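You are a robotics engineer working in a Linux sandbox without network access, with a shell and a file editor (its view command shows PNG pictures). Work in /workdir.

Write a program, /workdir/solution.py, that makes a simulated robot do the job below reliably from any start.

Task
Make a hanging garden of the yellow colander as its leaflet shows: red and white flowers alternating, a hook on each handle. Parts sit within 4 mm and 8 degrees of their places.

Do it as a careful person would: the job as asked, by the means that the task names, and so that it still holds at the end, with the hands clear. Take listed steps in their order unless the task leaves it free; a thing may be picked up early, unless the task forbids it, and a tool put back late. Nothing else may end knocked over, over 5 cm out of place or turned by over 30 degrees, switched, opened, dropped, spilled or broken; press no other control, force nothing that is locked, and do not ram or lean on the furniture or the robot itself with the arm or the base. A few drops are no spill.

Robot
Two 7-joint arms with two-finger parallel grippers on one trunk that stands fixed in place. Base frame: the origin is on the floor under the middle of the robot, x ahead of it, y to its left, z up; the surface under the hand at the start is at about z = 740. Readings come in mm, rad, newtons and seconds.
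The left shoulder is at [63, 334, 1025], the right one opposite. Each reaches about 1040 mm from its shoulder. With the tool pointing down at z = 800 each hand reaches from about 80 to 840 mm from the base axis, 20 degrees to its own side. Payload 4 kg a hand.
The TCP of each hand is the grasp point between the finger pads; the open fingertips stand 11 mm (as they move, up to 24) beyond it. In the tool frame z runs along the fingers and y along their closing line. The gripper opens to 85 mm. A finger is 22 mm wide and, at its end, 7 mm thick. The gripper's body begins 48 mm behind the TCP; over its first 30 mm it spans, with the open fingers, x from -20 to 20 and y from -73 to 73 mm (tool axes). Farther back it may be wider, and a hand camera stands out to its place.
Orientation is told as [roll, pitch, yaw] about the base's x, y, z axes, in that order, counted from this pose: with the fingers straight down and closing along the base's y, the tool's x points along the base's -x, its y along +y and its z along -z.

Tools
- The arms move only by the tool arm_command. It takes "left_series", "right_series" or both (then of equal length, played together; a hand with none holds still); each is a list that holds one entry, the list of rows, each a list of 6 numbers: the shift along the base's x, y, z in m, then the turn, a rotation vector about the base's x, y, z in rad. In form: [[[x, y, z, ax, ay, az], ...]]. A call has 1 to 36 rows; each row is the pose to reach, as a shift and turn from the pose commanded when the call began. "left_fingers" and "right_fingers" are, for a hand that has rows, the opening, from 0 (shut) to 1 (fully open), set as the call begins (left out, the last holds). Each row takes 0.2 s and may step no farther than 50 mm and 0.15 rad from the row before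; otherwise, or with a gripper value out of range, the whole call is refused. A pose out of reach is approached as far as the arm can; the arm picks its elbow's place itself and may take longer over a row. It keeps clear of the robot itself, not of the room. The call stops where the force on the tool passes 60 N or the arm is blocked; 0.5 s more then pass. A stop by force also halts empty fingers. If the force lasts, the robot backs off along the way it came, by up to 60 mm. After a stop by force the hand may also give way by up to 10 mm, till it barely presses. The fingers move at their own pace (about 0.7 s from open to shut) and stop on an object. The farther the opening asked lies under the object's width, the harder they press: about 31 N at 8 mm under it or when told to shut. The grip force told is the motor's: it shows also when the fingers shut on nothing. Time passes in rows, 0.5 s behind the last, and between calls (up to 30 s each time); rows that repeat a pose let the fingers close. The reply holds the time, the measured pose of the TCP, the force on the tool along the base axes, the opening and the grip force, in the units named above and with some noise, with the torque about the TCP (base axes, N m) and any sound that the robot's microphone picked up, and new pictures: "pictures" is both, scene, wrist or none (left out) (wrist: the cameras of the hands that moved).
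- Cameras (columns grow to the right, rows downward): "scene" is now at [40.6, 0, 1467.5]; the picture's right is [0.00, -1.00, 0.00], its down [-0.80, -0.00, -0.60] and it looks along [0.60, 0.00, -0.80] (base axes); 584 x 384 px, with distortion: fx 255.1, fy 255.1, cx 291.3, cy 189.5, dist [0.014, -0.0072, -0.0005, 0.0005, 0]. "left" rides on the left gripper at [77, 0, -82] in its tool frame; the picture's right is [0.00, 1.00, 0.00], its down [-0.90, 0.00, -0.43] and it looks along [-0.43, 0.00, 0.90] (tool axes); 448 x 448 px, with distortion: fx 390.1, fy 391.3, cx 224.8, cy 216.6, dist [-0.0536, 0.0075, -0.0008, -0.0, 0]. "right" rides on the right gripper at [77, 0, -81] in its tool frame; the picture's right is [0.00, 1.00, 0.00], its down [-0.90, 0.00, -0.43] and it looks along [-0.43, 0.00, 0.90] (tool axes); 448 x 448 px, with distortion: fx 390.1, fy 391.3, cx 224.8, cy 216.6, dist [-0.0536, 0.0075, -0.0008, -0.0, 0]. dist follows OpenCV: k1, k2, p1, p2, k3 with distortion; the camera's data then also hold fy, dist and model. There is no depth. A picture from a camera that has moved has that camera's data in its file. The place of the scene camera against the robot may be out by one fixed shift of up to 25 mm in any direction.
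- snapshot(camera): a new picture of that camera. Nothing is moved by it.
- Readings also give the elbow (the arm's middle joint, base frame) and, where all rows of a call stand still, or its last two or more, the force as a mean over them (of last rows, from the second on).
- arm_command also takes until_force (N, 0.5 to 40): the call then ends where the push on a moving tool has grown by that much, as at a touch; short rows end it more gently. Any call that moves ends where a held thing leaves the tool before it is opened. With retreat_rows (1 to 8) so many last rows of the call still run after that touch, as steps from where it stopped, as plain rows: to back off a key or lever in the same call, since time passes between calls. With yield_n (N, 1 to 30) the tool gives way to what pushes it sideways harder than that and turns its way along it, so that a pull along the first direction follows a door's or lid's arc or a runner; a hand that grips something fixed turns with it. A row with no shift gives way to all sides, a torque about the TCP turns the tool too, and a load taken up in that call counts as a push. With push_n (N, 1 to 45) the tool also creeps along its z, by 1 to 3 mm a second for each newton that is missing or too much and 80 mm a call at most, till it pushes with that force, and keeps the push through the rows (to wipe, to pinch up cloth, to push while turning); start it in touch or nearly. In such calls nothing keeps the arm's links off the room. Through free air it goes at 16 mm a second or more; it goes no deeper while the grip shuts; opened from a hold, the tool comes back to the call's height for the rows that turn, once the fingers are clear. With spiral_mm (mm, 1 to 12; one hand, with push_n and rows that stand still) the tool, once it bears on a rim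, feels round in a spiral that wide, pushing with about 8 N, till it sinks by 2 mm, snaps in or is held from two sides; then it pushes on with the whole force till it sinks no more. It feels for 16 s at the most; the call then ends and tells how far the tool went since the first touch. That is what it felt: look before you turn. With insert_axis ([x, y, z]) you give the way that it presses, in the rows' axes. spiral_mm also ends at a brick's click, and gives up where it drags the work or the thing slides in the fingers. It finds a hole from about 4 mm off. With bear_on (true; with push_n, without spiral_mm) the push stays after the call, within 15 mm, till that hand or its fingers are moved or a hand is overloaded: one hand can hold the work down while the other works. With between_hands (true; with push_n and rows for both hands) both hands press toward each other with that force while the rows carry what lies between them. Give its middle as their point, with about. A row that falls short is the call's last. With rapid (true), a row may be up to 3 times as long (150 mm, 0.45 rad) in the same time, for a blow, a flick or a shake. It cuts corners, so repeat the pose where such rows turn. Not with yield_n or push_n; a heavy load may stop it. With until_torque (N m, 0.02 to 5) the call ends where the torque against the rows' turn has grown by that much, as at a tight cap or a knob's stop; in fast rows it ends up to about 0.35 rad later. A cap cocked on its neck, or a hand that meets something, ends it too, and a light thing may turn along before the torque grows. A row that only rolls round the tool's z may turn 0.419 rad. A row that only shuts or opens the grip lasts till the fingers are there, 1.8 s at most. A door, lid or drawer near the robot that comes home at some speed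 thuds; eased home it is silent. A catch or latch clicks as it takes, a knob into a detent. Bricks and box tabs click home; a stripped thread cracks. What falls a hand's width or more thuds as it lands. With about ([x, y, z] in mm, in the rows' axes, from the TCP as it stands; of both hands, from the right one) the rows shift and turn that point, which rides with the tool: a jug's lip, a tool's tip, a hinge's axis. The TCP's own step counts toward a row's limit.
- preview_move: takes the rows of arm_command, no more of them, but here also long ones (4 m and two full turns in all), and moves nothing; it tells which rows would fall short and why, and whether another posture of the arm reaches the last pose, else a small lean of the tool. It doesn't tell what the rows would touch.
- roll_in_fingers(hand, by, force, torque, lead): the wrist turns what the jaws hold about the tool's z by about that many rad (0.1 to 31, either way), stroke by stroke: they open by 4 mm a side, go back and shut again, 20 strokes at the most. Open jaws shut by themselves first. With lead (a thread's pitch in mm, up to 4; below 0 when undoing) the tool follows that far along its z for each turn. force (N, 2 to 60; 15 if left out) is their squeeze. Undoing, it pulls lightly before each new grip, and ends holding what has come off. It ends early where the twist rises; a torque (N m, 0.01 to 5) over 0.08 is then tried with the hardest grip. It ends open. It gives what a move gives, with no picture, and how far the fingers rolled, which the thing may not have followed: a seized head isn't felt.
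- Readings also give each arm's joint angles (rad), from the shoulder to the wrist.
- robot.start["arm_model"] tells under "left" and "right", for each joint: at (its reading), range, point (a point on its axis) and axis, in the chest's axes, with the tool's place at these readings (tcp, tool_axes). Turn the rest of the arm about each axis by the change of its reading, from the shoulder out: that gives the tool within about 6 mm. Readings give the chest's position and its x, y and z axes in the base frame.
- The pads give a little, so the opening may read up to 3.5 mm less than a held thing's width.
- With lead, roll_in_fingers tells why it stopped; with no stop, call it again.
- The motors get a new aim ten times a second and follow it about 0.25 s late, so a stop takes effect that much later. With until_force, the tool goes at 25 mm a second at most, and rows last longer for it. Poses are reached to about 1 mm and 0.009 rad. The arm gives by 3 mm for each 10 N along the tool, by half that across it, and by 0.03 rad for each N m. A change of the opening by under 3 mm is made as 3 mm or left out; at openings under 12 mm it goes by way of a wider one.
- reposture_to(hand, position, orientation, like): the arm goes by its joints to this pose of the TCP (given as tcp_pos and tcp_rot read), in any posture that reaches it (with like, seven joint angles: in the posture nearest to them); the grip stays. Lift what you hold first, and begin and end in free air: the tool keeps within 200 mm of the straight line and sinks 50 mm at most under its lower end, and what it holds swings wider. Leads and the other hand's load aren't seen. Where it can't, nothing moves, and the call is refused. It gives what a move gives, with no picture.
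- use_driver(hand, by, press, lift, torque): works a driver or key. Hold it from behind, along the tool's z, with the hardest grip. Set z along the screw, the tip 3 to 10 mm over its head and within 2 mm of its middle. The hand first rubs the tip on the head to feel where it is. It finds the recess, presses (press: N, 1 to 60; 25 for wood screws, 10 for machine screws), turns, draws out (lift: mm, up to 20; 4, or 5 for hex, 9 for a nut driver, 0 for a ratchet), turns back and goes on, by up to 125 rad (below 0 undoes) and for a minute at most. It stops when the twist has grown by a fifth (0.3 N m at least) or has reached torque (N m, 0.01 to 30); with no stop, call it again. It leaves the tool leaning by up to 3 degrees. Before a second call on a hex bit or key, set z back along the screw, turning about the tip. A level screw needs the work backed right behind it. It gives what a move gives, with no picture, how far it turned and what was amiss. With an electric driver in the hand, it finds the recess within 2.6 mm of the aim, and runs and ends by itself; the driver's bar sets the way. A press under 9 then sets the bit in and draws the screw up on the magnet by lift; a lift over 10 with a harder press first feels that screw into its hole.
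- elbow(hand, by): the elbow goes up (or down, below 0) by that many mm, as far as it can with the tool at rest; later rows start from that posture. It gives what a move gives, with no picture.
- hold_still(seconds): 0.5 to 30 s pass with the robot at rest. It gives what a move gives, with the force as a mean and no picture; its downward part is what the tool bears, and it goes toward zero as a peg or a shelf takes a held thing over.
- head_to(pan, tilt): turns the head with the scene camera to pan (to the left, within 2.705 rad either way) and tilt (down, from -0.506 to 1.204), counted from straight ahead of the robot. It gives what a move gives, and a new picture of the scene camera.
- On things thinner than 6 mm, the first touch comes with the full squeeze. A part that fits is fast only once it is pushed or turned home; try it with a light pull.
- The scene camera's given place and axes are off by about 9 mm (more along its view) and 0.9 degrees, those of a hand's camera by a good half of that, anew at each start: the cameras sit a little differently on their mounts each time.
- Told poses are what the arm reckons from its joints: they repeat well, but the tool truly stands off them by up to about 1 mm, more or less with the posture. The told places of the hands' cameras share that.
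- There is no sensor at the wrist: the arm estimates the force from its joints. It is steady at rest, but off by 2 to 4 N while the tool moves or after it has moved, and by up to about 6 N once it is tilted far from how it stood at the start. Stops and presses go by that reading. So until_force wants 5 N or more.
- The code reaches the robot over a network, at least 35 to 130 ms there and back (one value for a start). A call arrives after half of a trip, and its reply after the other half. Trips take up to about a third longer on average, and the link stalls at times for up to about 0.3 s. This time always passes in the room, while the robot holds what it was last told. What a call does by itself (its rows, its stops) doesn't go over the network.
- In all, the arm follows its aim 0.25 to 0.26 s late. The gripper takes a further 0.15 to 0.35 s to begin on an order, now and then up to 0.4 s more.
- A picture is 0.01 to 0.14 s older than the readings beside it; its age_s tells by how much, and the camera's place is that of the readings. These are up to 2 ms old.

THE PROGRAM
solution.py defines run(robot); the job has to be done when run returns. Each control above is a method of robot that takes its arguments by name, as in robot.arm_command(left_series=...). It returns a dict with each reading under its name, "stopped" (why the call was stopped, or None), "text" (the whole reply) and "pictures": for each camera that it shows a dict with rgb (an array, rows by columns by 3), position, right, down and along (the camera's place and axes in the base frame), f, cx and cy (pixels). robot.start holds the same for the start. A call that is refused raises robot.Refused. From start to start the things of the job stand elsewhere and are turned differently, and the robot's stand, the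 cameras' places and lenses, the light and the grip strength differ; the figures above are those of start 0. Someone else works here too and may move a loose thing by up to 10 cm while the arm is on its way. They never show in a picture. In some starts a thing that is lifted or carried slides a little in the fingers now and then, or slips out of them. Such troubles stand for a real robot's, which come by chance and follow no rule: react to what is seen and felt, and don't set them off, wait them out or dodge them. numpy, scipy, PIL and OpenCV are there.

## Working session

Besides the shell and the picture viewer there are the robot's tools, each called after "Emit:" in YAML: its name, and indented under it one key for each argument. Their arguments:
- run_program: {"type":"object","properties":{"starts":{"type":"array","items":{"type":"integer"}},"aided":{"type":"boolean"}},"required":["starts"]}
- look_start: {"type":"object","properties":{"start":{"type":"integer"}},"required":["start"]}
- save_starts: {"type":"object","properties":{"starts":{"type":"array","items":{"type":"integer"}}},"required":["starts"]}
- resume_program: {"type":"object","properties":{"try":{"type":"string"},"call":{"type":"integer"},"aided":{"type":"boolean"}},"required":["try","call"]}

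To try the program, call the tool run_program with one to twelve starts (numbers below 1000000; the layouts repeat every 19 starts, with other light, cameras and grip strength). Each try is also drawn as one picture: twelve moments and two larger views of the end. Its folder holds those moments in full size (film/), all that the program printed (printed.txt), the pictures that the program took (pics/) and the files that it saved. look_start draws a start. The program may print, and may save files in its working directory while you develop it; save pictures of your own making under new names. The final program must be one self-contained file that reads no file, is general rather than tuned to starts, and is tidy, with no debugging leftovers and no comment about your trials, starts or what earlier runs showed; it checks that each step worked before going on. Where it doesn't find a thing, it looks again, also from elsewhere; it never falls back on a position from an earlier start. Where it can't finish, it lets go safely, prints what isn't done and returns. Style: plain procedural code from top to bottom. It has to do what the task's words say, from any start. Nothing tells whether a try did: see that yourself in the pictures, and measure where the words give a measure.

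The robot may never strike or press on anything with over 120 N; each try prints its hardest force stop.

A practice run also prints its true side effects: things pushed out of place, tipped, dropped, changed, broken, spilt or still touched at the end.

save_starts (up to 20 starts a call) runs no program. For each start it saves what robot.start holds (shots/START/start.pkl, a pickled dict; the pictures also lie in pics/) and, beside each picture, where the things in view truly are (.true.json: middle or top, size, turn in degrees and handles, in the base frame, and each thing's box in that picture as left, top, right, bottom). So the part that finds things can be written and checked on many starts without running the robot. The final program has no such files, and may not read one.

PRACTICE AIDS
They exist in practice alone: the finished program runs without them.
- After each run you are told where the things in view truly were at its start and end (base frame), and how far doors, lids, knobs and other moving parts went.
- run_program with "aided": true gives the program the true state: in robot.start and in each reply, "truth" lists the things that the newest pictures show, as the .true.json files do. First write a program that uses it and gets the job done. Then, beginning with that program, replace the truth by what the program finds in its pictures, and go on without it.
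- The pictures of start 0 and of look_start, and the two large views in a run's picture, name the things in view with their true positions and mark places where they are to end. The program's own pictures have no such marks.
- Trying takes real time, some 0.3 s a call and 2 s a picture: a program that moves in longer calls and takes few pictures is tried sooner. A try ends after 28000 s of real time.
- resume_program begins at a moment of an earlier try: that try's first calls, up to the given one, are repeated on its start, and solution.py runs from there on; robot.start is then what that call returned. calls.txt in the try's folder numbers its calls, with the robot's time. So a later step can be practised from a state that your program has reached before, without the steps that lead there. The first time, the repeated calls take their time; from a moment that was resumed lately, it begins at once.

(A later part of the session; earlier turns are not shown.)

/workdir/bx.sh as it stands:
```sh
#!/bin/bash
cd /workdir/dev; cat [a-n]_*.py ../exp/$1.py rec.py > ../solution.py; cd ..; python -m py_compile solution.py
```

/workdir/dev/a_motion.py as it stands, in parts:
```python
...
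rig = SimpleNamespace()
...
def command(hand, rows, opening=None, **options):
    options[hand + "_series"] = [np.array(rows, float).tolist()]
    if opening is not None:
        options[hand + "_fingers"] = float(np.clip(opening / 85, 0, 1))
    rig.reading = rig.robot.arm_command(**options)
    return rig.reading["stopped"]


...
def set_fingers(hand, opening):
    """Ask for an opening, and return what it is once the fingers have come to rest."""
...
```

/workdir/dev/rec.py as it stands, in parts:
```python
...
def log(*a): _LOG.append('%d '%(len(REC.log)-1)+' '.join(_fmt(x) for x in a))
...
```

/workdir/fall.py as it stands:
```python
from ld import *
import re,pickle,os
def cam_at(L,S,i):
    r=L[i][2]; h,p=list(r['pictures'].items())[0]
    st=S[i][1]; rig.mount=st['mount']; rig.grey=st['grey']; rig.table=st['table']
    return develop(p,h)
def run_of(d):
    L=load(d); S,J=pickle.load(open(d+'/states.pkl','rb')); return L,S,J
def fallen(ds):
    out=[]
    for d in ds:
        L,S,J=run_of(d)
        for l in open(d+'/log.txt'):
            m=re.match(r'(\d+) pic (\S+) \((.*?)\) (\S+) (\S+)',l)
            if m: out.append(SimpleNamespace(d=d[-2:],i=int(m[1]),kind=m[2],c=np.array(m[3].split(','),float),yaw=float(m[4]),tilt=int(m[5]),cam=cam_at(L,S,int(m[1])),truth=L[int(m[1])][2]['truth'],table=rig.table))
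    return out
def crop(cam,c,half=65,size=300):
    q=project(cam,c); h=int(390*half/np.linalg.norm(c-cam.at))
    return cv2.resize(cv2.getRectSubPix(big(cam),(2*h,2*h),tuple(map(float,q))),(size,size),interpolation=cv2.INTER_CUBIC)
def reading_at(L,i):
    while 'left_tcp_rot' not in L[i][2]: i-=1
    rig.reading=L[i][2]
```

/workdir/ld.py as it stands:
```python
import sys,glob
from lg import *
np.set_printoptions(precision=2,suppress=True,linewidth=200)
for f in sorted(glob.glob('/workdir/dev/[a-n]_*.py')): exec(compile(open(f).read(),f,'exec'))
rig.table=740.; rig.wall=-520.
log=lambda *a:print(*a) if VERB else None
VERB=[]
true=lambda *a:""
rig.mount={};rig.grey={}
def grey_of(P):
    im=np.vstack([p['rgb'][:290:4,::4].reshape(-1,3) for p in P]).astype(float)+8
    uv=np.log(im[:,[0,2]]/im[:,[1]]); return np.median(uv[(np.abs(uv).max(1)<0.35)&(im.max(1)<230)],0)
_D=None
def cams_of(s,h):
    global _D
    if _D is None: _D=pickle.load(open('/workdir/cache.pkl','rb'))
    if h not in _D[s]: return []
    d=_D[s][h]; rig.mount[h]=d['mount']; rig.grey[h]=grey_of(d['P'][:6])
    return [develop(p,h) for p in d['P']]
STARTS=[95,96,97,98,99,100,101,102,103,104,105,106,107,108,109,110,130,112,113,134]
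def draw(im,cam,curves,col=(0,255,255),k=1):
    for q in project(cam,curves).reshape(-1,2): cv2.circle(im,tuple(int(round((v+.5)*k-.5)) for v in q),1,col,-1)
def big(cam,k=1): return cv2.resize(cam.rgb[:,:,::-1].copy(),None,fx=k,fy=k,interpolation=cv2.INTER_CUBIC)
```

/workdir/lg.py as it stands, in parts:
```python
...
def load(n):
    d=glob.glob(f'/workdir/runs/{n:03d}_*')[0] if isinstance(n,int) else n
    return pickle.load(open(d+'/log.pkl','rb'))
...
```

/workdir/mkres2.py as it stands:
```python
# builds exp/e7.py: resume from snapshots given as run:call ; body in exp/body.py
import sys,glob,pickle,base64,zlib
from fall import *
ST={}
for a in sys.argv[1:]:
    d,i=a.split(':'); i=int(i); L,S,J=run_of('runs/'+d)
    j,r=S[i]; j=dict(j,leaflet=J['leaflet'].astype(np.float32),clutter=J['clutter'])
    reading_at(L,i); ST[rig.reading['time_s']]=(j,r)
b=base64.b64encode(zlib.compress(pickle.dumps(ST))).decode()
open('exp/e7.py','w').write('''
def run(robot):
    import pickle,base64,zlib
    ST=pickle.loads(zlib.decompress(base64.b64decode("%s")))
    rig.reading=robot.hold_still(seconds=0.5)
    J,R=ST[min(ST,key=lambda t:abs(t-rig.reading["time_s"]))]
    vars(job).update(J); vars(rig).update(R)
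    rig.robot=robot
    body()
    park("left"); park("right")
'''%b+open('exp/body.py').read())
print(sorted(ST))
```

Emit:
resume_program:
  try: "037_start61"
  call: 514

```text
start 61: the program ran to its end; ended at 1318 s after 220 calls; force stops 0; side effects: cp plant1 broken; picture: runs/039_start61/film.png
truly, at the start (base frame, mm): yellow colander middle [503.0, 137.0, 805.0], turned -179.0 degrees; blue cup stopper middle [867.0, 507.0, 756.0], turned 99.0 degrees; cork pot disc middle [482.0, 464.0, 751.0], turned 138.0 degrees; clay watering cup middle [895.0, 424.0, 780.0], turned 180.0 degrees; round drain pad middle [737.0, 363.0, 750.0], turned -17.0 degrees; white flower plug middle [725.0, -354.0, 788.0], turned -50.0 degrees; red flower plug middle [557.0, -187.0, 788.0], turned -177.0 degrees; little clay pot middle [433.0, -306.0, 767.0], turned -142.0 degrees; white flower plug middle [537.0, -299.0, 788.0], turned -84.0 degrees; little clay pot middle [526.0, -416.0, 767.0], turned -167.0 degrees; red flower plug middle [676.0, -83.0, 788.0], turned -119.0 degrees; little clay pot middle [644.0, -219.0, 767.0], turned -94.0 degrees; large steel hook middle [758.0, -135.0, 770.0], turned -95.0 degrees; little clay pot middle [716.0, 44.0, 767.0], turned 17.0 degrees; red flower plug middle [872.0, -149.0, 788.0], turned 175.0 degrees; little clay pot middle [620.0, -320.0, 767.0], turned 151.0 degrees
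truly, at the end (base frame, mm): yellow colander middle [503.0, 137.0, 805.0], turned -179.0 degrees; blue cup stopper middle [867.0, 507.0, 756.0], turned 99.0 degrees; cork pot disc middle [503.0, 138.0, 875.0], turned 121.0 degrees; clay watering cup middle [503.0, 138.0, 864.0], turned -170.0 degrees; white flower plug middle [502.0, 215.0, 882.0], turned -20.0 degrees; red flower plug middle [436.0, 175.0, 882.0], turned 154.0 degrees; little clay pot middle [504.0, 60.0, 857.0], turned -62.0 degrees; white flower plug middle [436.0, 99.0, 882.0], turned -177.0 degrees; little clay pot middle [437.0, 99.0, 857.0], turned -114.0 degrees; red flower plug middle [570.0, 178.0, 882.0], turned -109.0 degrees; little clay pot middle [571.0, 99.0, 857.0], turned -146.0 degrees; large steel hook middle [758.0, -135.0, 770.0], turned -95.0 degrees; little clay pot middle [569.0, 178.0, 857.0], turned 88.0 degrees; red flower plug middle [504.0, 61.0, 882.0], turned -125.0 degrees; little clay pot middle [435.0, 175.0, 857.0], turned 131.0 degrees; little clay pot middle [501.0, 215.0, 857.0], turned -138.0 degrees
done ('white', 3)
```

Emit:
resume_program:
  try: "034_start42"
  call: 427

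```text
start 42: the program ran to its end; ended at 869 s after 65 calls; force stops 0; side effects: none; picture: runs/040_start42/film.png
truly, at the start (base frame, mm): yellow colander middle [503.0, 137.0, 805.0], turned -179.0 degrees; blue cup stopper middle [867.0, 507.0, 756.0], turned 99.0 degrees; cork pot disc middle [482.0, 464.0, 751.0], turned 138.0 degrees; clay watering cup middle [895.0, 424.0, 780.0], turned 180.0 degrees; round drain pad middle [737.0, 363.0, 750.0], turned -17.0 degrees; white flower plug middle [725.0, -354.0, 788.0], turned -50.0 degrees; red flower plug middle [557.0, -187.0, 788.0], turned -177.0 degrees; little clay pot middle [433.0, -306.0, 767.0], turned -142.0 degrees; white flower plug middle [537.0, -299.0, 788.0], turned -84.0 degrees; little clay pot middle [526.0, -416.0, 767.0], turned -167.0 degrees; red flower plug middle [676.0, -83.0, 788.0], turned -119.0 degrees; little clay pot middle [644.0, -219.0, 767.0], turned -94.0 degrees; large steel hook middle [758.0, -135.0, 770.0], turned -95.0 degrees; little clay pot middle [716.0, 44.0, 767.0], turned 17.0 degrees; red flower plug middle [872.0, -149.0, 788.0], turned 175.0 degrees; little clay pot middle [620.0, -320.0, 767.0], turned 151.0 degrees
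truly, at the end (base frame, mm): yellow colander middle [503.0, 133.0, 805.0], turned 180.0 degrees; blue cup stopper middle [867.0, 507.0, 756.0], turned 99.0 degrees; cork pot disc middle [504.0, 131.0, 875.0], turned 120.0 degrees; clay watering cup middle [503.0, 130.0, 864.0], turned -166.0 degrees; white flower plug middle [725.0, -354.0, 788.0], turned -50.0 degrees; red flower plug middle [423.0, -216.0, 788.0], turned -157.0 degrees; little clay pot middle [436.0, 170.0, 857.0], turned -165.0 degrees; white flower plug middle [537.0, -299.0, 788.0], turned -84.0 degrees; little clay pot middle [505.0, 55.0, 857.0], turned -68.0 degrees; red flower plug middle [676.0, -83.0, 788.0], turned -119.0 degrees; little clay pot middle [503.0, 209.0, 857.0], turned 4.0 degrees; little clay pot middle [571.0, 171.0, 857.0], turned 86.0 degrees; red flower plug middle [872.0, -149.0, 788.0], turned 175.0 degrees; little clay pot middle [572.0, 93.0, 857.0], turned 111.0 degrees; little clay pot middle [437.0, 94.0, 857.0], turned 94.0 degrees; white flower plug middle [334.0, -63.0, 788.0], turned 119.0 degrees
done ('pot', 3)
```

Emit:
resume_program:
  try: "033_start27"
  call: 604

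```text
start 27: the program ran to its end; ended at 1354 s after 185 calls; force stops 0; side effects: none; picture: runs/041_start27/film.png
truly, at the start (base frame, mm): yellow colander middle [565.0, 90.0, 805.0], turned -92.0 degrees; blue cup stopper middle [752.0, 276.0, 756.0], turned 129.0 degrees; cork pot disc middle [523.0, 412.0, 751.0], turned -21.0 degrees; clay watering cup middle [735.0, 355.0, 780.0], turned 94.0 degrees; round drain pad middle [758.0, 522.0, 750.0], turned -2.0 degrees; white flower plug middle [415.0, -329.0, 788.0], turned -79.0 degrees; red flower plug middle [812.0, -382.0, 788.0], turned 75.0 degrees; little clay pot middle [332.0, -206.0, 767.0], turned -111.0 degrees; white flower plug middle [684.0, -451.0, 788.0], turned -173.0 degrees; little clay pot middle [539.0, -229.0, 767.0], turned -173.0 degrees; red flower plug middle [639.0, -340.0, 788.0], turned -58.0 degrees; little clay pot middle [445.0, -140.0, 767.0], turned -162.0 degrees; large steel hook middle [733.0, -220.0, 770.0], turned -103.0 degrees; little clay pot middle [702.0, -108.0, 767.0], turned 78.0 degrees; red flower plug middle [893.0, -284.0, 788.0], turned -49.0 degrees; little clay pot middle [519.0, -312.0, 767.0], turned 169.0 degrees
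truly, at the end (base frame, mm): yellow colander middle [565.0, 90.0, 805.0], turned -92.0 degrees; blue cup stopper middle [565.0, 90.0, 911.0], turned -170.0 degrees; cork pot disc middle [564.0, 89.0, 875.0], turned -32.0 degrees; clay watering cup middle [564.0, 89.0, 864.0], turned 65.0 degrees; white flower plug middle [603.0, 154.0, 882.0], turned -67.0 degrees; red flower plug middle [526.0, 23.0, 882.0], turned 135.0 degrees; little clay pot middle [486.0, 91.0, 857.0], turned -128.0 degrees; white flower plug middle [602.0, 22.0, 882.0], turned -54.0 degrees; little clay pot middle [526.0, 156.0, 857.0], turned -73.0 degrees; red flower plug middle [641.0, 88.0, 882.0], turned 3.0 degrees; little clay pot middle [642.0, 88.0, 857.0], turned 148.0 degrees; large steel hook middle [733.0, -220.0, 770.0], turned -103.0 degrees; little clay pot middle [525.0, 23.0, 857.0], turned 24.0 degrees; red flower plug middle [526.0, 155.0, 882.0], turned -87.0 degrees; little clay pot middle [601.0, 21.0, 857.0], turned -80.0 degrees; little clay pot middle [603.0, 154.0, 857.0], turned -148.0 degrees
done ('stopper', None)
```

```bash
cd /workdir; grep -vE "garden|seen" runs/039_start61/log.txt | cut -c1-170; python - <<'E'
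from fall import *
L,S,J=run_of('runs/039_start61')
print([(i,r['right_opening'],r['right_gripper_force']) for i,(n,k,r) in enumerate(L) if r.get('right_gripper_force',0)>3])
print([(i,np.round(r['right_contact_force']).tolist()) for i,(n,k,r) in enumerate(L) if np.linalg.norm(r.get('right_contact_force',0))>6])
print(set(l for n,k,r in L for l in r.get('text','').split('\n') if 'sound' in l.lower() or 'crack' in l))
E
```

```text
6   looked (left, 502.47, 137.44, -0.41, 0.44) ()
8   looked (left, 470, 150, 0, 0.44) ()
10   looked (left, 300, 200, -1.20, 0.30) ()
13   looked (left, 640, 300, -0.70, 0.44) ()
18   looked (right, 430, -70, 0, 0.44) ((lying white, [506.9 13.1], 0.44))
18 FETCH white ((merit, -20.14), (hand, right), (pose, ([526.3 -11.2 765.3], 1.92, 0.60)), (opening, 72.00), (width, 61.41))
23   reached [0.7 -0.4 -0.1] None
35 STOP arm_command stopped in row 1 (right hand): the held thing left the tool; the commanded pose is now the measured one
37   grip 29.60 2.30
39   lay down [540.0 -92.0 765.3] 0.52 0.60
42   held 848 1017 
44   laid [0.6 0.0 -0.0] None
50   looked (right, 540.00, -92.00, 0.46, 0.44) ((lying white, [569.7 -74.1], 0.36))
50 lying white 3 [569.7 -74.1] right [37.0 0.0] -0.25 1.13 25.64 19.76 949.40
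57   close [-1.8 0.7 0.0] 0.36 
61   grip 41.40 0.10 [-0.1 -0.3 -0.0]
63   lay down [570.0 -92.0 789.4] 0.52 1.13
67   held 3216 6852 
69   laid [0.0 0.3 -1.1] None
75   looked (right, 570.00, -92.00, 0.44, 0.44) ((lying white, [593.8 -77.8], 0.44))
75 lying white 3 [593.8 -77.8] left [212.0 0.0] -0.35 1.03 22.14 16.26 1003.30
86   close [-0.3 0.4 0.0] 0.39 
90   grip 41.00 0.50 [0.1 -0.0 -0.2]
92   lay down [510.0 -92.0 789.4] 0.17 1.03
97   held 4051 4536 
99   laid [0.6 -0.7 -1.0] None
106   looked (left, 510.00, -92.00, -0.75, 0.44) ((lying white, [533.8 -86.4], 0.44))
106 lying white 3 [533.8 -86.4] left [190.0 0.0] -0.35 1.03 21.52 15.64 1073.70
114   close [2.1 -0.7 0.0] 0.36 
118   grip 41.40 0.80 [0.1 0.7 -0.2]
120   lay down [510.0 -92.0 789.2] 0.17 1.03
125   held 6994 1503 
127   laid [-0.2 -0.5 -2.0] None
134   looked (left, 510.00, -92.00, -0.75, 0.44) ((lying white, [544.0 -86.7], 0.42))
134 lying white 3 [544.0 -86.7] left [190.0 0.0] -0.35 1.03 21.49 15.61 1140.90
142   close [0.2 0.3 0.0] 0.39 
146   grip 41.00 0.00 [-0.1 -0.3 -0.2]
148   lay down [510.0 -92.0 789.6] 0.17 1.03
153   held 8581 4191 
155   laid [0.0 0.6 -0.8] None
162   looked (left, 510.00, -92.00, -0.75, 0.44) ((lying white, [523.6 -78.4], 0.69))
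162 lying white 3 [523.6 -78.4] left [189.0 0.0] -0.35 1.03 21.48 15.60 1208.00
170   close [0.6 0.3 0.0] 0.44 
173 STOP arm_command stopped in row 5 (left hand): the held thing left the tool; the commanded pose is now the measured one
175   grip 42.20 2.30 [-0.2 -0.3 0.5]
177   lay down [510.0 -92.0 789.7] 0.17 1.03
182   held 4485 4982 
184   laid [0.2 -0.6 -0.6] stopped in row 12 (left hand): the held thing left the tool; the commanded pose is now the measured one
191   looked (left, 510.00, -92.00, -0.75, 0.44) ((white, [514.3 -91.2], 0.52))
191 white 3 [514.3 -91.2] left [320.0 270.0] 0.30 0.30 25.89 43.92 1275.90
198   close [0.2 -0.0 0.0] 0.40 
202   grip 43.70 1.50 [-0.1 -0.3 1.3]
207   held 4795 4839 
209   held 5113 4839 
213   down [-0.1 0.0 -1.3] None (1.30, -1.20, 5.10)
217   seated [0.3 0.3 0.0] 0.00 0.47 0.07 
[(34, 25.8, 14.3)]
[]
set()
```

```bash
cd /workdir; python - <<'E'
from fall import *
L,S,J=run_of('runs/039_start61')
for i in range(23,39):
    n,k,r=L[i]
    if n!='snapshot': print(i,round(k.get('right_fingers',-1)*85,1),len(k['right_series'][0]),r['time_s'],r['right_opening'],r['right_gripper_force'],(r['stopped'] or '')[:60])
ims=[cv2.resize(big(cam_at(L,S,k)),(270,270)) for k in sorted(S) if 36<=k<=69 and k not in (50,)][:10]
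print([k for k in sorted(S) if 36<=k<=69])
ims+=[cv2.resize(big(cam_at(L,S,k)),(270,270)) for k in sorted(S) if 140<=k<=162][:10-len(ims)]
cv2.imwrite('v/a.png',np.vstack([np.hstack(ims[:5]),np.hstack(ims[5:10])]))
# all flower grip forces in other runs
import re
for f in sorted(glob.glob('runs/03[3-7]*/log.txt')):
    kind=None
    for l in open(f):
        m=re.match(r'(\d+) (lying |upturned |FETCH )?(pad|disc|cup|pot|red|white|stopper|hook) ',l)
        if m: kind=(m[2] or '')+m[3]
        m=re.match(r'\d+\s+grip (\S+) (\S+)',l)
        if m and kind and kind.split()[-1] in('red','white') and (' ' in kind or float(m[2])>2.5): print(f[5:-8][:3],kind[0],m[1],m[2],end=' | ')
E
```

```text
23 -85 10 899.5 71.8 0.0 
24 45.0 5 901.7 44.8 0.0 
25 -85 1 902.5 44.8 0.2 
26 41.8 5 904.1 42.2 0.0 
27 -85 1 904.9 42.2 0.1 
28 38.6 5 906.5 39.1 0.0 
29 -85 1 907.3 39.1 0.1 
30 35.4 5 908.9 35.3 0.0 
31 -85 1 909.7 35.3 0.0 
32 32.2 5 911.3 31.9 1.6 
33 -85 1 912.1 31.9 1.4 
34 29.0 5 914.6 25.8 14.3 
35 -85 1 915.2 31.9 0.1 stopped in row 1 (right hand): the held thing left the tool;
36 -85 1 916.0 29.6 2.9 
37 -85 1 916.8 29.6 2.3 
[38, 42, 50, 55, 57, 62, 67]
033 l 41.90 1.90 | 034 l 42.00 1.50 | 034 l 41.70 1.70 | 035 F 43.10 5.70 | 035 l 40.30 3.30 | 035 l 41.70 2.00 | 036 F 41.00 1.60 | 036 F 38.90 1.50 | 036 F 41.80 0.80 | 036 F 41.80 1.30 | 036 l 42.10 1.60 | 037 l 41.50 1.80 | 037 l 41.50 1.10 | 037 l 41.90 1.20 | 037 F 43.30 5.80 | 037 F 40.70 0.00 | 037 F 41.00 0.00 | 037 F 41.00 0.10 | 037 F 40.30 0.00 | 037 F 38.00 0.00 | 037 F 39.10 0.10 | 037 F 35.30 0.10 | 037 F 32.70 0.80 | 037 F 35.00 0.80 | 037 l 41.40 1.80 | 
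```

View /workdir/v/a.png

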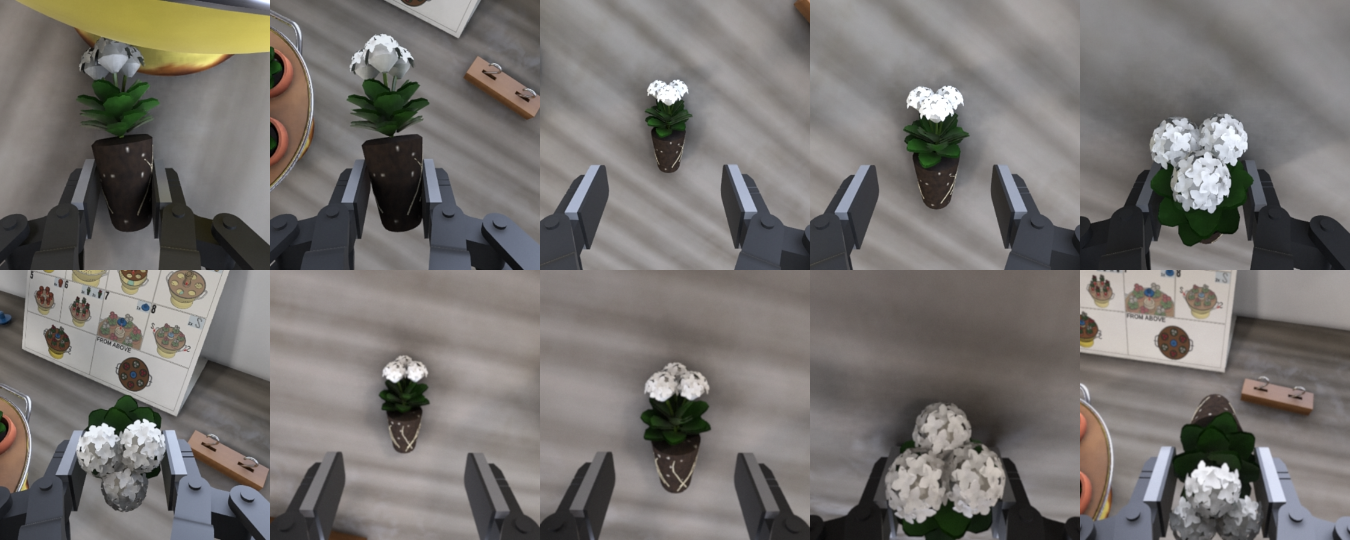

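```bash
cd /workdir; python - <<'E'
from fall import *
L,S,J=run_of('runs/039_start61')
for i in range(172,177):
    n,k,r=L[i]
    if n!='snapshot': print(i,round(k.get('left_fingers',-1)*85,1),len(k['left_series'][0]),r['time_s'],r['left_opening'],r['left_gripper_force'],(r['stopped'] or '')[:60])
print(L[34][2]['text'][:900])
E
cat > exp/body.py <<'E'

def body():
    h="right"
    def trace(o,n=7):
        out=[]
        command(h,np.zeros((1,6)),o); out.append((rig.reading["time_s"],rig.reading[h+"_opening"],rig.reading[h+"_gripper_force"]))
        for _ in range(n):
            command(h,np.zeros((1,6))); out.append((rig.reading["time_s"],rig.reading[h+"_opening"],rig.reading[h+"_gripper_force"]))
        log('ask',o,[(round(t-out[0][0],1),a,b) for t,a,b in out])
    for o in (45,41.8,38.6,35.4,32.2,29.0,27,25,22.2,19.4,15): trace(o,2)
    set_fingers(h,85)
    for o in (45,41.8,38.6,35.4,32.2,29.0,27,25,22.2,19.4,15):
        t=rig.reading["time_s"]; command(h,np.zeros((5,6)),o); log('five',o,rig.reading["time_s"]-t,rig.reading[h+"_opening"])
E
python mkres2.py 037_start61:514; ./bx.sh e7
```

```text
172 -85 6 1229.9 63.8 0.1 
173 41.0 5 1232.2 45.6 1.7 stopped in row 5 (left hand): the held thing left the tool; 
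174 -85 1 1233.0 42.2 1.7 
175 -85 1 1233.8 42.2 2.3 
time_s: 914.6
left_tcp_pos: [300.3, 579.8, 1100.2]
left_tcp_rot: [0.0, 0.002, 3.138]
left_contact_force: [1.4, -1.4, 1.6]
left_mean force: [1.49, -1.26, 1.64]
left_moment: [0.14, 0.26, 0.12]
left_opening: 68.0
left_gripper_force: 0.0
left_joint angles: [-0.785, 0.08, 0.026, 1.6, -0.002, 1.459, 0.815]
left_elbow: [80.0, 358.0, 1443.9]
right_tcp_pos: [527.3, -11.0, 766.1]
right_tcp_rot: [0.009, 0.602, -1.218]
right_contact_force: [1.3, 0.6, 0.2]
right_mean force: [1.15, 0.36, 0.32]
right_moment: [-0.01, 0.04, 0.21]
right_opening: 25.8
right_gripper_force: 14.3
right_joint angles: [0.234, 0.972, -0.086, 1.48, -0.723, 0.871, 2.164]
right_elbow: [399.0, -254.8, 1262.1]
right joints allow a turn about the tool's z of: [5.411, -2.094]
chest position: [0.0, -0.1, 1024.8]
chest axes: [[1.0, 0.0, 0.0], [0.0, 1.0, 0.0], [0.0, 0.0, 1.0]]
head pan, tilt: [0.0, 0.948]
[836.1]
```

Emit:
resume_program:
  try: "037_start61"
  call: 514

```text
start 61: the program ran to its end; ended at 894 s after 49 calls; force stops 0; side effects: none; picture: runs/042_start61/film.png
truly, at the start (base frame, mm): yellow colander middle [503.0, 137.0, 805.0], turned -179.0 degrees; blue cup stopper middle [867.0, 507.0, 756.0], turned 99.0 degrees; cork pot disc middle [482.0, 464.0, 751.0], turned 138.0 degrees; clay watering cup middle [895.0, 424.0, 780.0], turned 180.0 degrees; round drain pad middle [737.0, 363.0, 750.0], turned -17.0 degrees; white flower plug middle [725.0, -354.0, 788.0], turned -50.0 degrees; red flower plug middle [557.0, -187.0, 788.0], turned -177.0 degrees; little clay pot middle [433.0, -306.0, 767.0], turned -142.0 degrees; white flower plug middle [537.0, -299.0, 788.0], turned -84.0 degrees; little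 clay pot middle [526.0, -416.0, 767.0], turned -167.0 degrees; red flower plug middle [676.0, -83.0, 788.0], turned -119.0 degrees; little clay pot middle [644.0, -219.0, 767.0], turned -94.0 degrees; large steel hook middle [758.0, -135.0, 770.0], turned -95.0 degrees; little clay pot middle [716.0, 44.0, 767.0], turned 17.0 degrees; red flower plug middle [872.0, -149.0, 788.0], turned 175.0 degrees; little clay pot middle [620.0, -320.0, 767.0], turned 151.0 degrees
truly, at the end (base frame, mm): yellow colander middle [503.0, 137.0, 805.0], turned -179.0 degrees; blue cup stopper middle [867.0, 507.0, 756.0], turned 99.0 degrees; cork pot disc middle [503.0, 138.0, 875.0], turned 121.0 degrees; clay watering cup middle [503.0, 137.0, 864.0], turned -170.0 degrees; white flower plug middle [502.0, 215.0, 882.0], turned -20.0 degrees; red flower plug middle [436.0, 175.0, 882.0], turned 154.0 degrees; little clay pot middle [504.0, 60.0, 857.0], turned -62.0 degrees; white flower plug middle [508.0, 12.0, 762.0], turned -103.0 degrees; little clay pot middle [438.0, 99.0, 857.0], turned -114.0 degrees; red flower plug middle [570.0, 178.0, 882.0], turned -109.0 degrees; little clay pot middle [571.0, 99.0, 857.0], turned -146.0 degrees; large steel hook middle [758.0, -135.0, 770.0], turned -95.0 degrees; little clay pot middle [569.0, 178.0, 857.0], turned 88.0 degrees; red flower plug middle [504.0, 61.0, 882.0], turned -125.0 degrees; little clay pot middle [435.0, 175.0, 857.0], turned 131.0 degrees; little clay pot middle [501.0, 214.0, 857.0], turned -138.0 degrees
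```

```bash
cd /workdir; cat runs/042_start61/log.txt
```

```text
4 ask 45 ((0.00, 44.80, 0.00), (0.80, 44.80, 0.10), (1.60, 44.80, 0.00))
7 ask 41.80 ((0.00, 42.20, 0.10), (0.80, 42.20, 0.00), (1.60, 42.20, 0.00))
10 ask 38.60 ((0.00, 38.80, 0.10), (0.80, 38.80, 0.00), (1.60, 38.80, 0.00))
13 ask 35.40 ((0.00, 36.10, 0.10), (0.80, 36.10, 0.00), (1.60, 36.10, 0.00))
16 ask 32.20 ((0.00, 31.90, 0.00), (0.80, 31.90, 0.00), (1.60, 31.90, 0.00))
19 ask 29.00 ((0.00, 28.90, 0.00), (0.80, 28.90, 0.00), (1.60, 28.90, 0.10))
22 ask 27 ((0.00, 28.90, 0.10), (0.80, 28.90, 0.10), (1.60, 28.90, 0.10))
25 ask 25 ((0.00, 24.70, 0.00), (0.80, 24.70, 0.10), (1.60, 24.70, 0.20))
28 ask 22.20 ((0.00, 21.70, 0.20), (0.80, 21.70, 0.00), (1.60, 21.70, 0.00))
31 ask 19.40 ((0.00, 18.60, 0.10), (0.80, 18.60, 0.10), (1.60, 18.60, 0.10))
34 ask 15 ((0.00, 14.80, 0.10), (0.80, 14.80, 0.00), (1.60, 14.80, 0.00))
37 five 45 2.20 44.80
38 five 41.80 1.60 42.20
39 five 38.60 1.60 38.80
40 five 35.40 1.60 36.10
41 five 32.20 1.60 31.90
42 five 29.00 1.60 28.90
43 five 27 1.60 28.90
44 five 25 1.60 24.70
45 five 22.20 1.60 21.70
46 five 19.40 1.60 18.60
47 five 15 1.60 14.80
```

```bash
cd /workdir; python - <<'E'
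from fall import *
import collections
C=collections.defaultdict(list)
for d in sorted(glob.glob('runs/03[3-7]_*')):
    L=load(d); t=None; op={}
    for i,(n,k,r) in enumerate(L):
        if 'time_s' not in r or 'left_opening' not in r: continue
        for h in('left','right'):
            f=k.get(h+'_fingers')
            if f is not None and 25<f*85<47 and op[h]>f*85+2 and round(f*85)!=42:
                nx=[x[2][h+'_opening'] for x in L[i:i+4] if h+'_opening' in x[2]]
                C[round(f*85)].append((round(r['time_s']-t,1),r[h+'_opening'],r[h+'_gripper_force'],bool(r['stopped']),d[5:],i,nx))
        t=r['time_s']; op={h:r[h+'_opening'] for h in('left','right')}
for a,v in sorted(C.items()):
    print(a,len(v),sorted(collections.Counter(x[0] for x in v).items()))
    for x in v:
        if x[3] or np.ptp(x[6][:3])>1.2: print('    ',x)
E
```

```text
29 1 [(2.6, 1)]
33 1 [(2.0, 1)]
34 1 [(2.0, 1)]
35 1 [(2.0, 1)]
38 1 [(2.0, 1)]
39 1 [(2.0, 1)]
40 30 [(1.9, 2), (2.0, 8), (2.1, 4), (2.2, 8), (2.3, 2), (2.4, 1), (2.5, 2), (2.7, 2), (2.8, 1)]
41 141 [(1.9, 3), (2.0, 31), (2.1, 17), (2.2, 46), (2.3, 8), (2.4, 7), (2.5, 6), (2.6, 9), (2.7, 8), (2.8, 3), (2.9, 1), (3.0, 1), (3.4, 1)]
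     (2.4, 48.0, 22.0, True, '033_start33', 92, [48.0, 47.6, 40.8])
     (2.7, 48.0, 25.3, False, '033_start35', 143, [48.0, 48.0, 38.1, 40.8])
     (2.5, 51.2, 0.0, False, '033_start36', 92, [51.2, 50.0, 40.4, 42.8])
     (2.6, 42.8, 18.3, True, '033_start37', 92, [42.8, 34.8, 50.8, 42.5])
     (2.3, 47.5, 22.1, True, '033_start37', 131, [47.5, 40.5, 40.5])
     (2.4, 44.4, 7.7, True, '034_start40', 488, [44.4, 42.0, 42.0])
     (2.6, 40.0, 0.0, False, '034_start41', 94, [40.0, 42.3, 42.3])
     (2.2, 49.6, 12.8, True, '034_start44', 94, [49.6, 42.0, 42.4])
     (2.7, 36.9, 15.0, False, '035_start5', 95, [36.9, 40.3, 42.6, 42.6])
     (2.7, 40.9, 16.0, False, '035_start7', 94, [40.9, 46.5, 40.3, 40.3])
     (2.6, 47.3, 14.5, True, '035_start7', 221, [47.3, 51.2, 42.8, 42.8])
     (2.5, 38.9, 1.4, False, '036_start1', 946, [38.9, 38.9, 40.7])
     (2.7, 37.6, 18.2, False, '036_start5', 95, [37.6, 38.8, 42.6, 42.6])
     (2.0, 48.4, 19.6, True, '036_start7', 94, [48.4, 40.9, 40.9])
     (2.5, 47.6, 20.0, True, '037_start51', 95, [47.6, 39.1, 39.6])
     (2.8, 43.7, 0.0, False, '037_start58', 575, [43.7, 42.8, 41.5, 41.5])
44 243 [(1.8, 2), (1.9, 31), (2.0, 85), (2.1, 41), (2.2, 38), (2.3, 16), (2.4, 9), (2.5, 4), (2.6, 3), (2.7, 6), (2.8, 1), (2.9, 2), (3.0, 2), (3.1, 1), (3.3, 2)]
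     (2.1, 46.0, 6.6, True, '033_start19', 402, [46.0, 44.5, 44.5])
     (2.0, 54.1, 0.1, True, '033_start27', 467, [54.1, 44.8, 44.5])
     (2.5, 46.1, 0.1, False, '033_start27', 527, [46.1, 44.5, 44.5])
     (1.9, 44.8, 0.9, True, '033_start32', 352, [44.8, 44.8, 44.8])
     (2.2, 44.8, 1.5, True, '033_start32', 380, [44.8, 44.8, 44.4])
     (2.7, 38.5, 7.2, False, '033_start32', 409, [38.5, 44.8, 44.4])
     (2.7, 38.8, 9.0, False, '033_start32', 439, [38.8, 44.4, 44.4])
     (2.0, 44.8, 1.3, True, '033_start32', 467, [44.8, 44.4, 44.4])
     (2.0, 54.0, 0.0, True, '033_start33', 502, [54.0, 44.0, 44.0])
     (2.4, 45.2, 0.0, True, '033_start33', 560, [45.2, 44.0, 44.0])
     (2.2, 44.8, 0.3, True, '033_start34', 450, [44.8, 44.5, 44.5])
     (2.0, 44.5, 1.3, True, '033_start34', 478, [44.5, 44.5, 44.5])
     (2.5, 36.8, 7.9, True, '033_start35', 446, [36.8, 44.8, 44.8])
     (2.1, 44.5, 1.7, True, '033_start35', 559, [44.5, 44.5, 44.5])
     (2.3, 44.5, 1.5, True, '033_start35', 645, [44.5, 44.5, 44.5])
     (2.2, 43.5, 2.3, False, '033_start37', 415, [43.5, 43.5, 46.0])
     (1.9, 44.5, 0.4, True, '033_start37', 471, [44.5, 44.5, 44.5])
     (2.1, 44.5, 0.1, True, '033_start37', 499, [44.5, 44.5, 44.5])
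     (2.7, 53.6, 0.3, False, '034_start40', 362, [53.6, 45.2, 44.8])
     (2.2, 44.4, 1.2, True, '034_start40', 570, [44.4, 44.4, 44.4])
     (1.8, 46.7, 7.9, True, '034_start41', 473, [46.7, 44.4, 44.4])
     (2.6, 44.9, 1.3, True, '034_start41', 501, [44.9, 44.4, 44.4])
     (1.9, 54.1, 0.0, True, '034_start41', 528, [54.1, 43.7, 43.7])
     (2.1, 44.8, 1.0, True, '034_start43', 402, [44.8, 44.8, 44.8])
     (2.4, 46.8, 0.0, True, '034_start47', 387, [46.8, 44.4, 44.4])
     (2.0, 44.9, 0.8, True, '034_start73', 352, [44.9, 44.9, 44.9])
     (2.1, 44.5, 0.8, True, '035_start7', 795, [44.5, 44.5, 44.5])
     (2.0, 50.4, 16.9, False, '036_start1', 147, [50.4, 50.4, 43.9, 43.9])
     (2.0, 44.6, 1.2, False, '036_start1', 1264, [44.6, 54.0, 44.6, 44.6])
     (2.3, 50.0, 1.8, True, '036_start1', 1293, [50.0, 44.6, 44.6])
     (1.9, 44.3, 1.4, True, '036_start1', 1322, [44.3, 44.3, 44.3])
     (2.6, 44.5, 1.9, True, '036_start2', 568, [44.5, 44.5, 44.5])
     (2.1, 44.8, 1.8, True, '036_start2', 657, [44.8, 44.8, 44.8])
     (2.1, 46.8, 0.4, True, '036_start2', 687, [46.8, 44.5, 44.5])
     (2.0, 47.6, 0.0, True, '037_start49', 377, [47.6, 44.0, 44.0])
     (2.3, 44.6, 1.2, True, '037_start50', 374, [44.6, 44.6, 44.6])
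     (2.1, 44.6, 1.0, True, '037_start50', 431, [44.6, 44.3, 44.3])
     (2.0, 44.3, 1.3, True, '037_start50', 460, [44.3, 44.3, 44.3])
     (3.0, 46.0, 4.7, True, '037_start52', 451, [46.0, 44.9, 44.5])
     (2.0, 44.9, 1.2, True, '037_start52', 481, [44.9, 44.9, 44.9])
     (2.0, 44.8, 0.9, True, '037_start53', 376, [44.8, 44.8, 44.8])
     (2.0, 46.0, 1.7, True, '037_start53', 435, [46.0, 43.6, 43.6])
     (2.4, 45.2, 1.2, True, '037_start53', 462, [45.2, 44.8, 44.8])
     (1.8, 52.5, 1.5, True, '037_start55', 396, [52.5, 44.5, 44.5])
     (2.0, 45.5, 4.0, True, '037_start55', 426, [45.5, 42.8, 43.2])
     (2.0, 44.4, 1.3, True, '037_start56', 422, [44.4, 44.4, 44.4])
     (3.1, 45.2, 0.8, True, '037_start56', 478, [45.2, 44.8, 44.8])
     (2.1, 44.4, 0.9, True, '037_start57', 366, [44.4, 44.4, 44.4])
     (2.3, 45.1, 0.6, True, '037_start57', 425, [45.1, 44.4, 44.4])
     (2.7, 46.5, 0.1, False, '037_start57', 453, [46.5, 44.4, 44.1])
     (3.3, 45.6, 0.0, True, '037_start58', 472, [45.6, 44.3, 45.3, 44.3])
     (2.6, 53.6, 0.0, True, '037_start58', 492, [53.6, 44.3, 44.3])
     (2.7, 49.5, 1.0, True, '037_start59', 571, [49.5, 44.9, 44.9])
     (2.3, 44.9, 1.1, True, '037_start59', 600, [44.9, 44.4, 44.4])
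     (2.1, 44.3, 1.7, True, '037_start60', 330, [44.3, 44.3, 44.3])
     (2.4, 45.1, 0.0, True, '037_start60', 387, [45.1, 45.1, 45.1])
     (1.9, 53.1, 1.7, True, '037_start60', 415, [53.1, 44.1, 44.1])
     (2.1, 44.3, 2.3, True, '037_start60', 470, [44.3, 44.3, 44.3])
46 271 [(1.9, 23), (2.0, 72), (2.1, 48), (2.2, 116), (2.3, 7), (2.4, 1), (2.5, 1), (2.6, 2), (2.7, 1)]
     (2.0, 54.7, 22.9, False, '033_start27', 170, [54.7, 54.7, 46.4, 46.4])
     (2.2, 54.3, 34.3, False, '034_start46', 310, [54.3, 54.3, 43.7, 46.4])
     (2.2, 56.0, 37.0, False, '034_start48', 239, [56.0, 56.0, 46.5, 46.5])
     (2.2, 46.0, 0.1, False, '035_start5', 1020, [46.0, 46.0, 71.8, 71.8])
     (2.0, 54.0, 26.5, False, '036_start1', 581, [54.0, 54.0, 43.2, 46.4])
     (2.0, 53.7, 21.1, False, '037_start59', 203, [53.7, 53.7, 46.4, 46.4])
```

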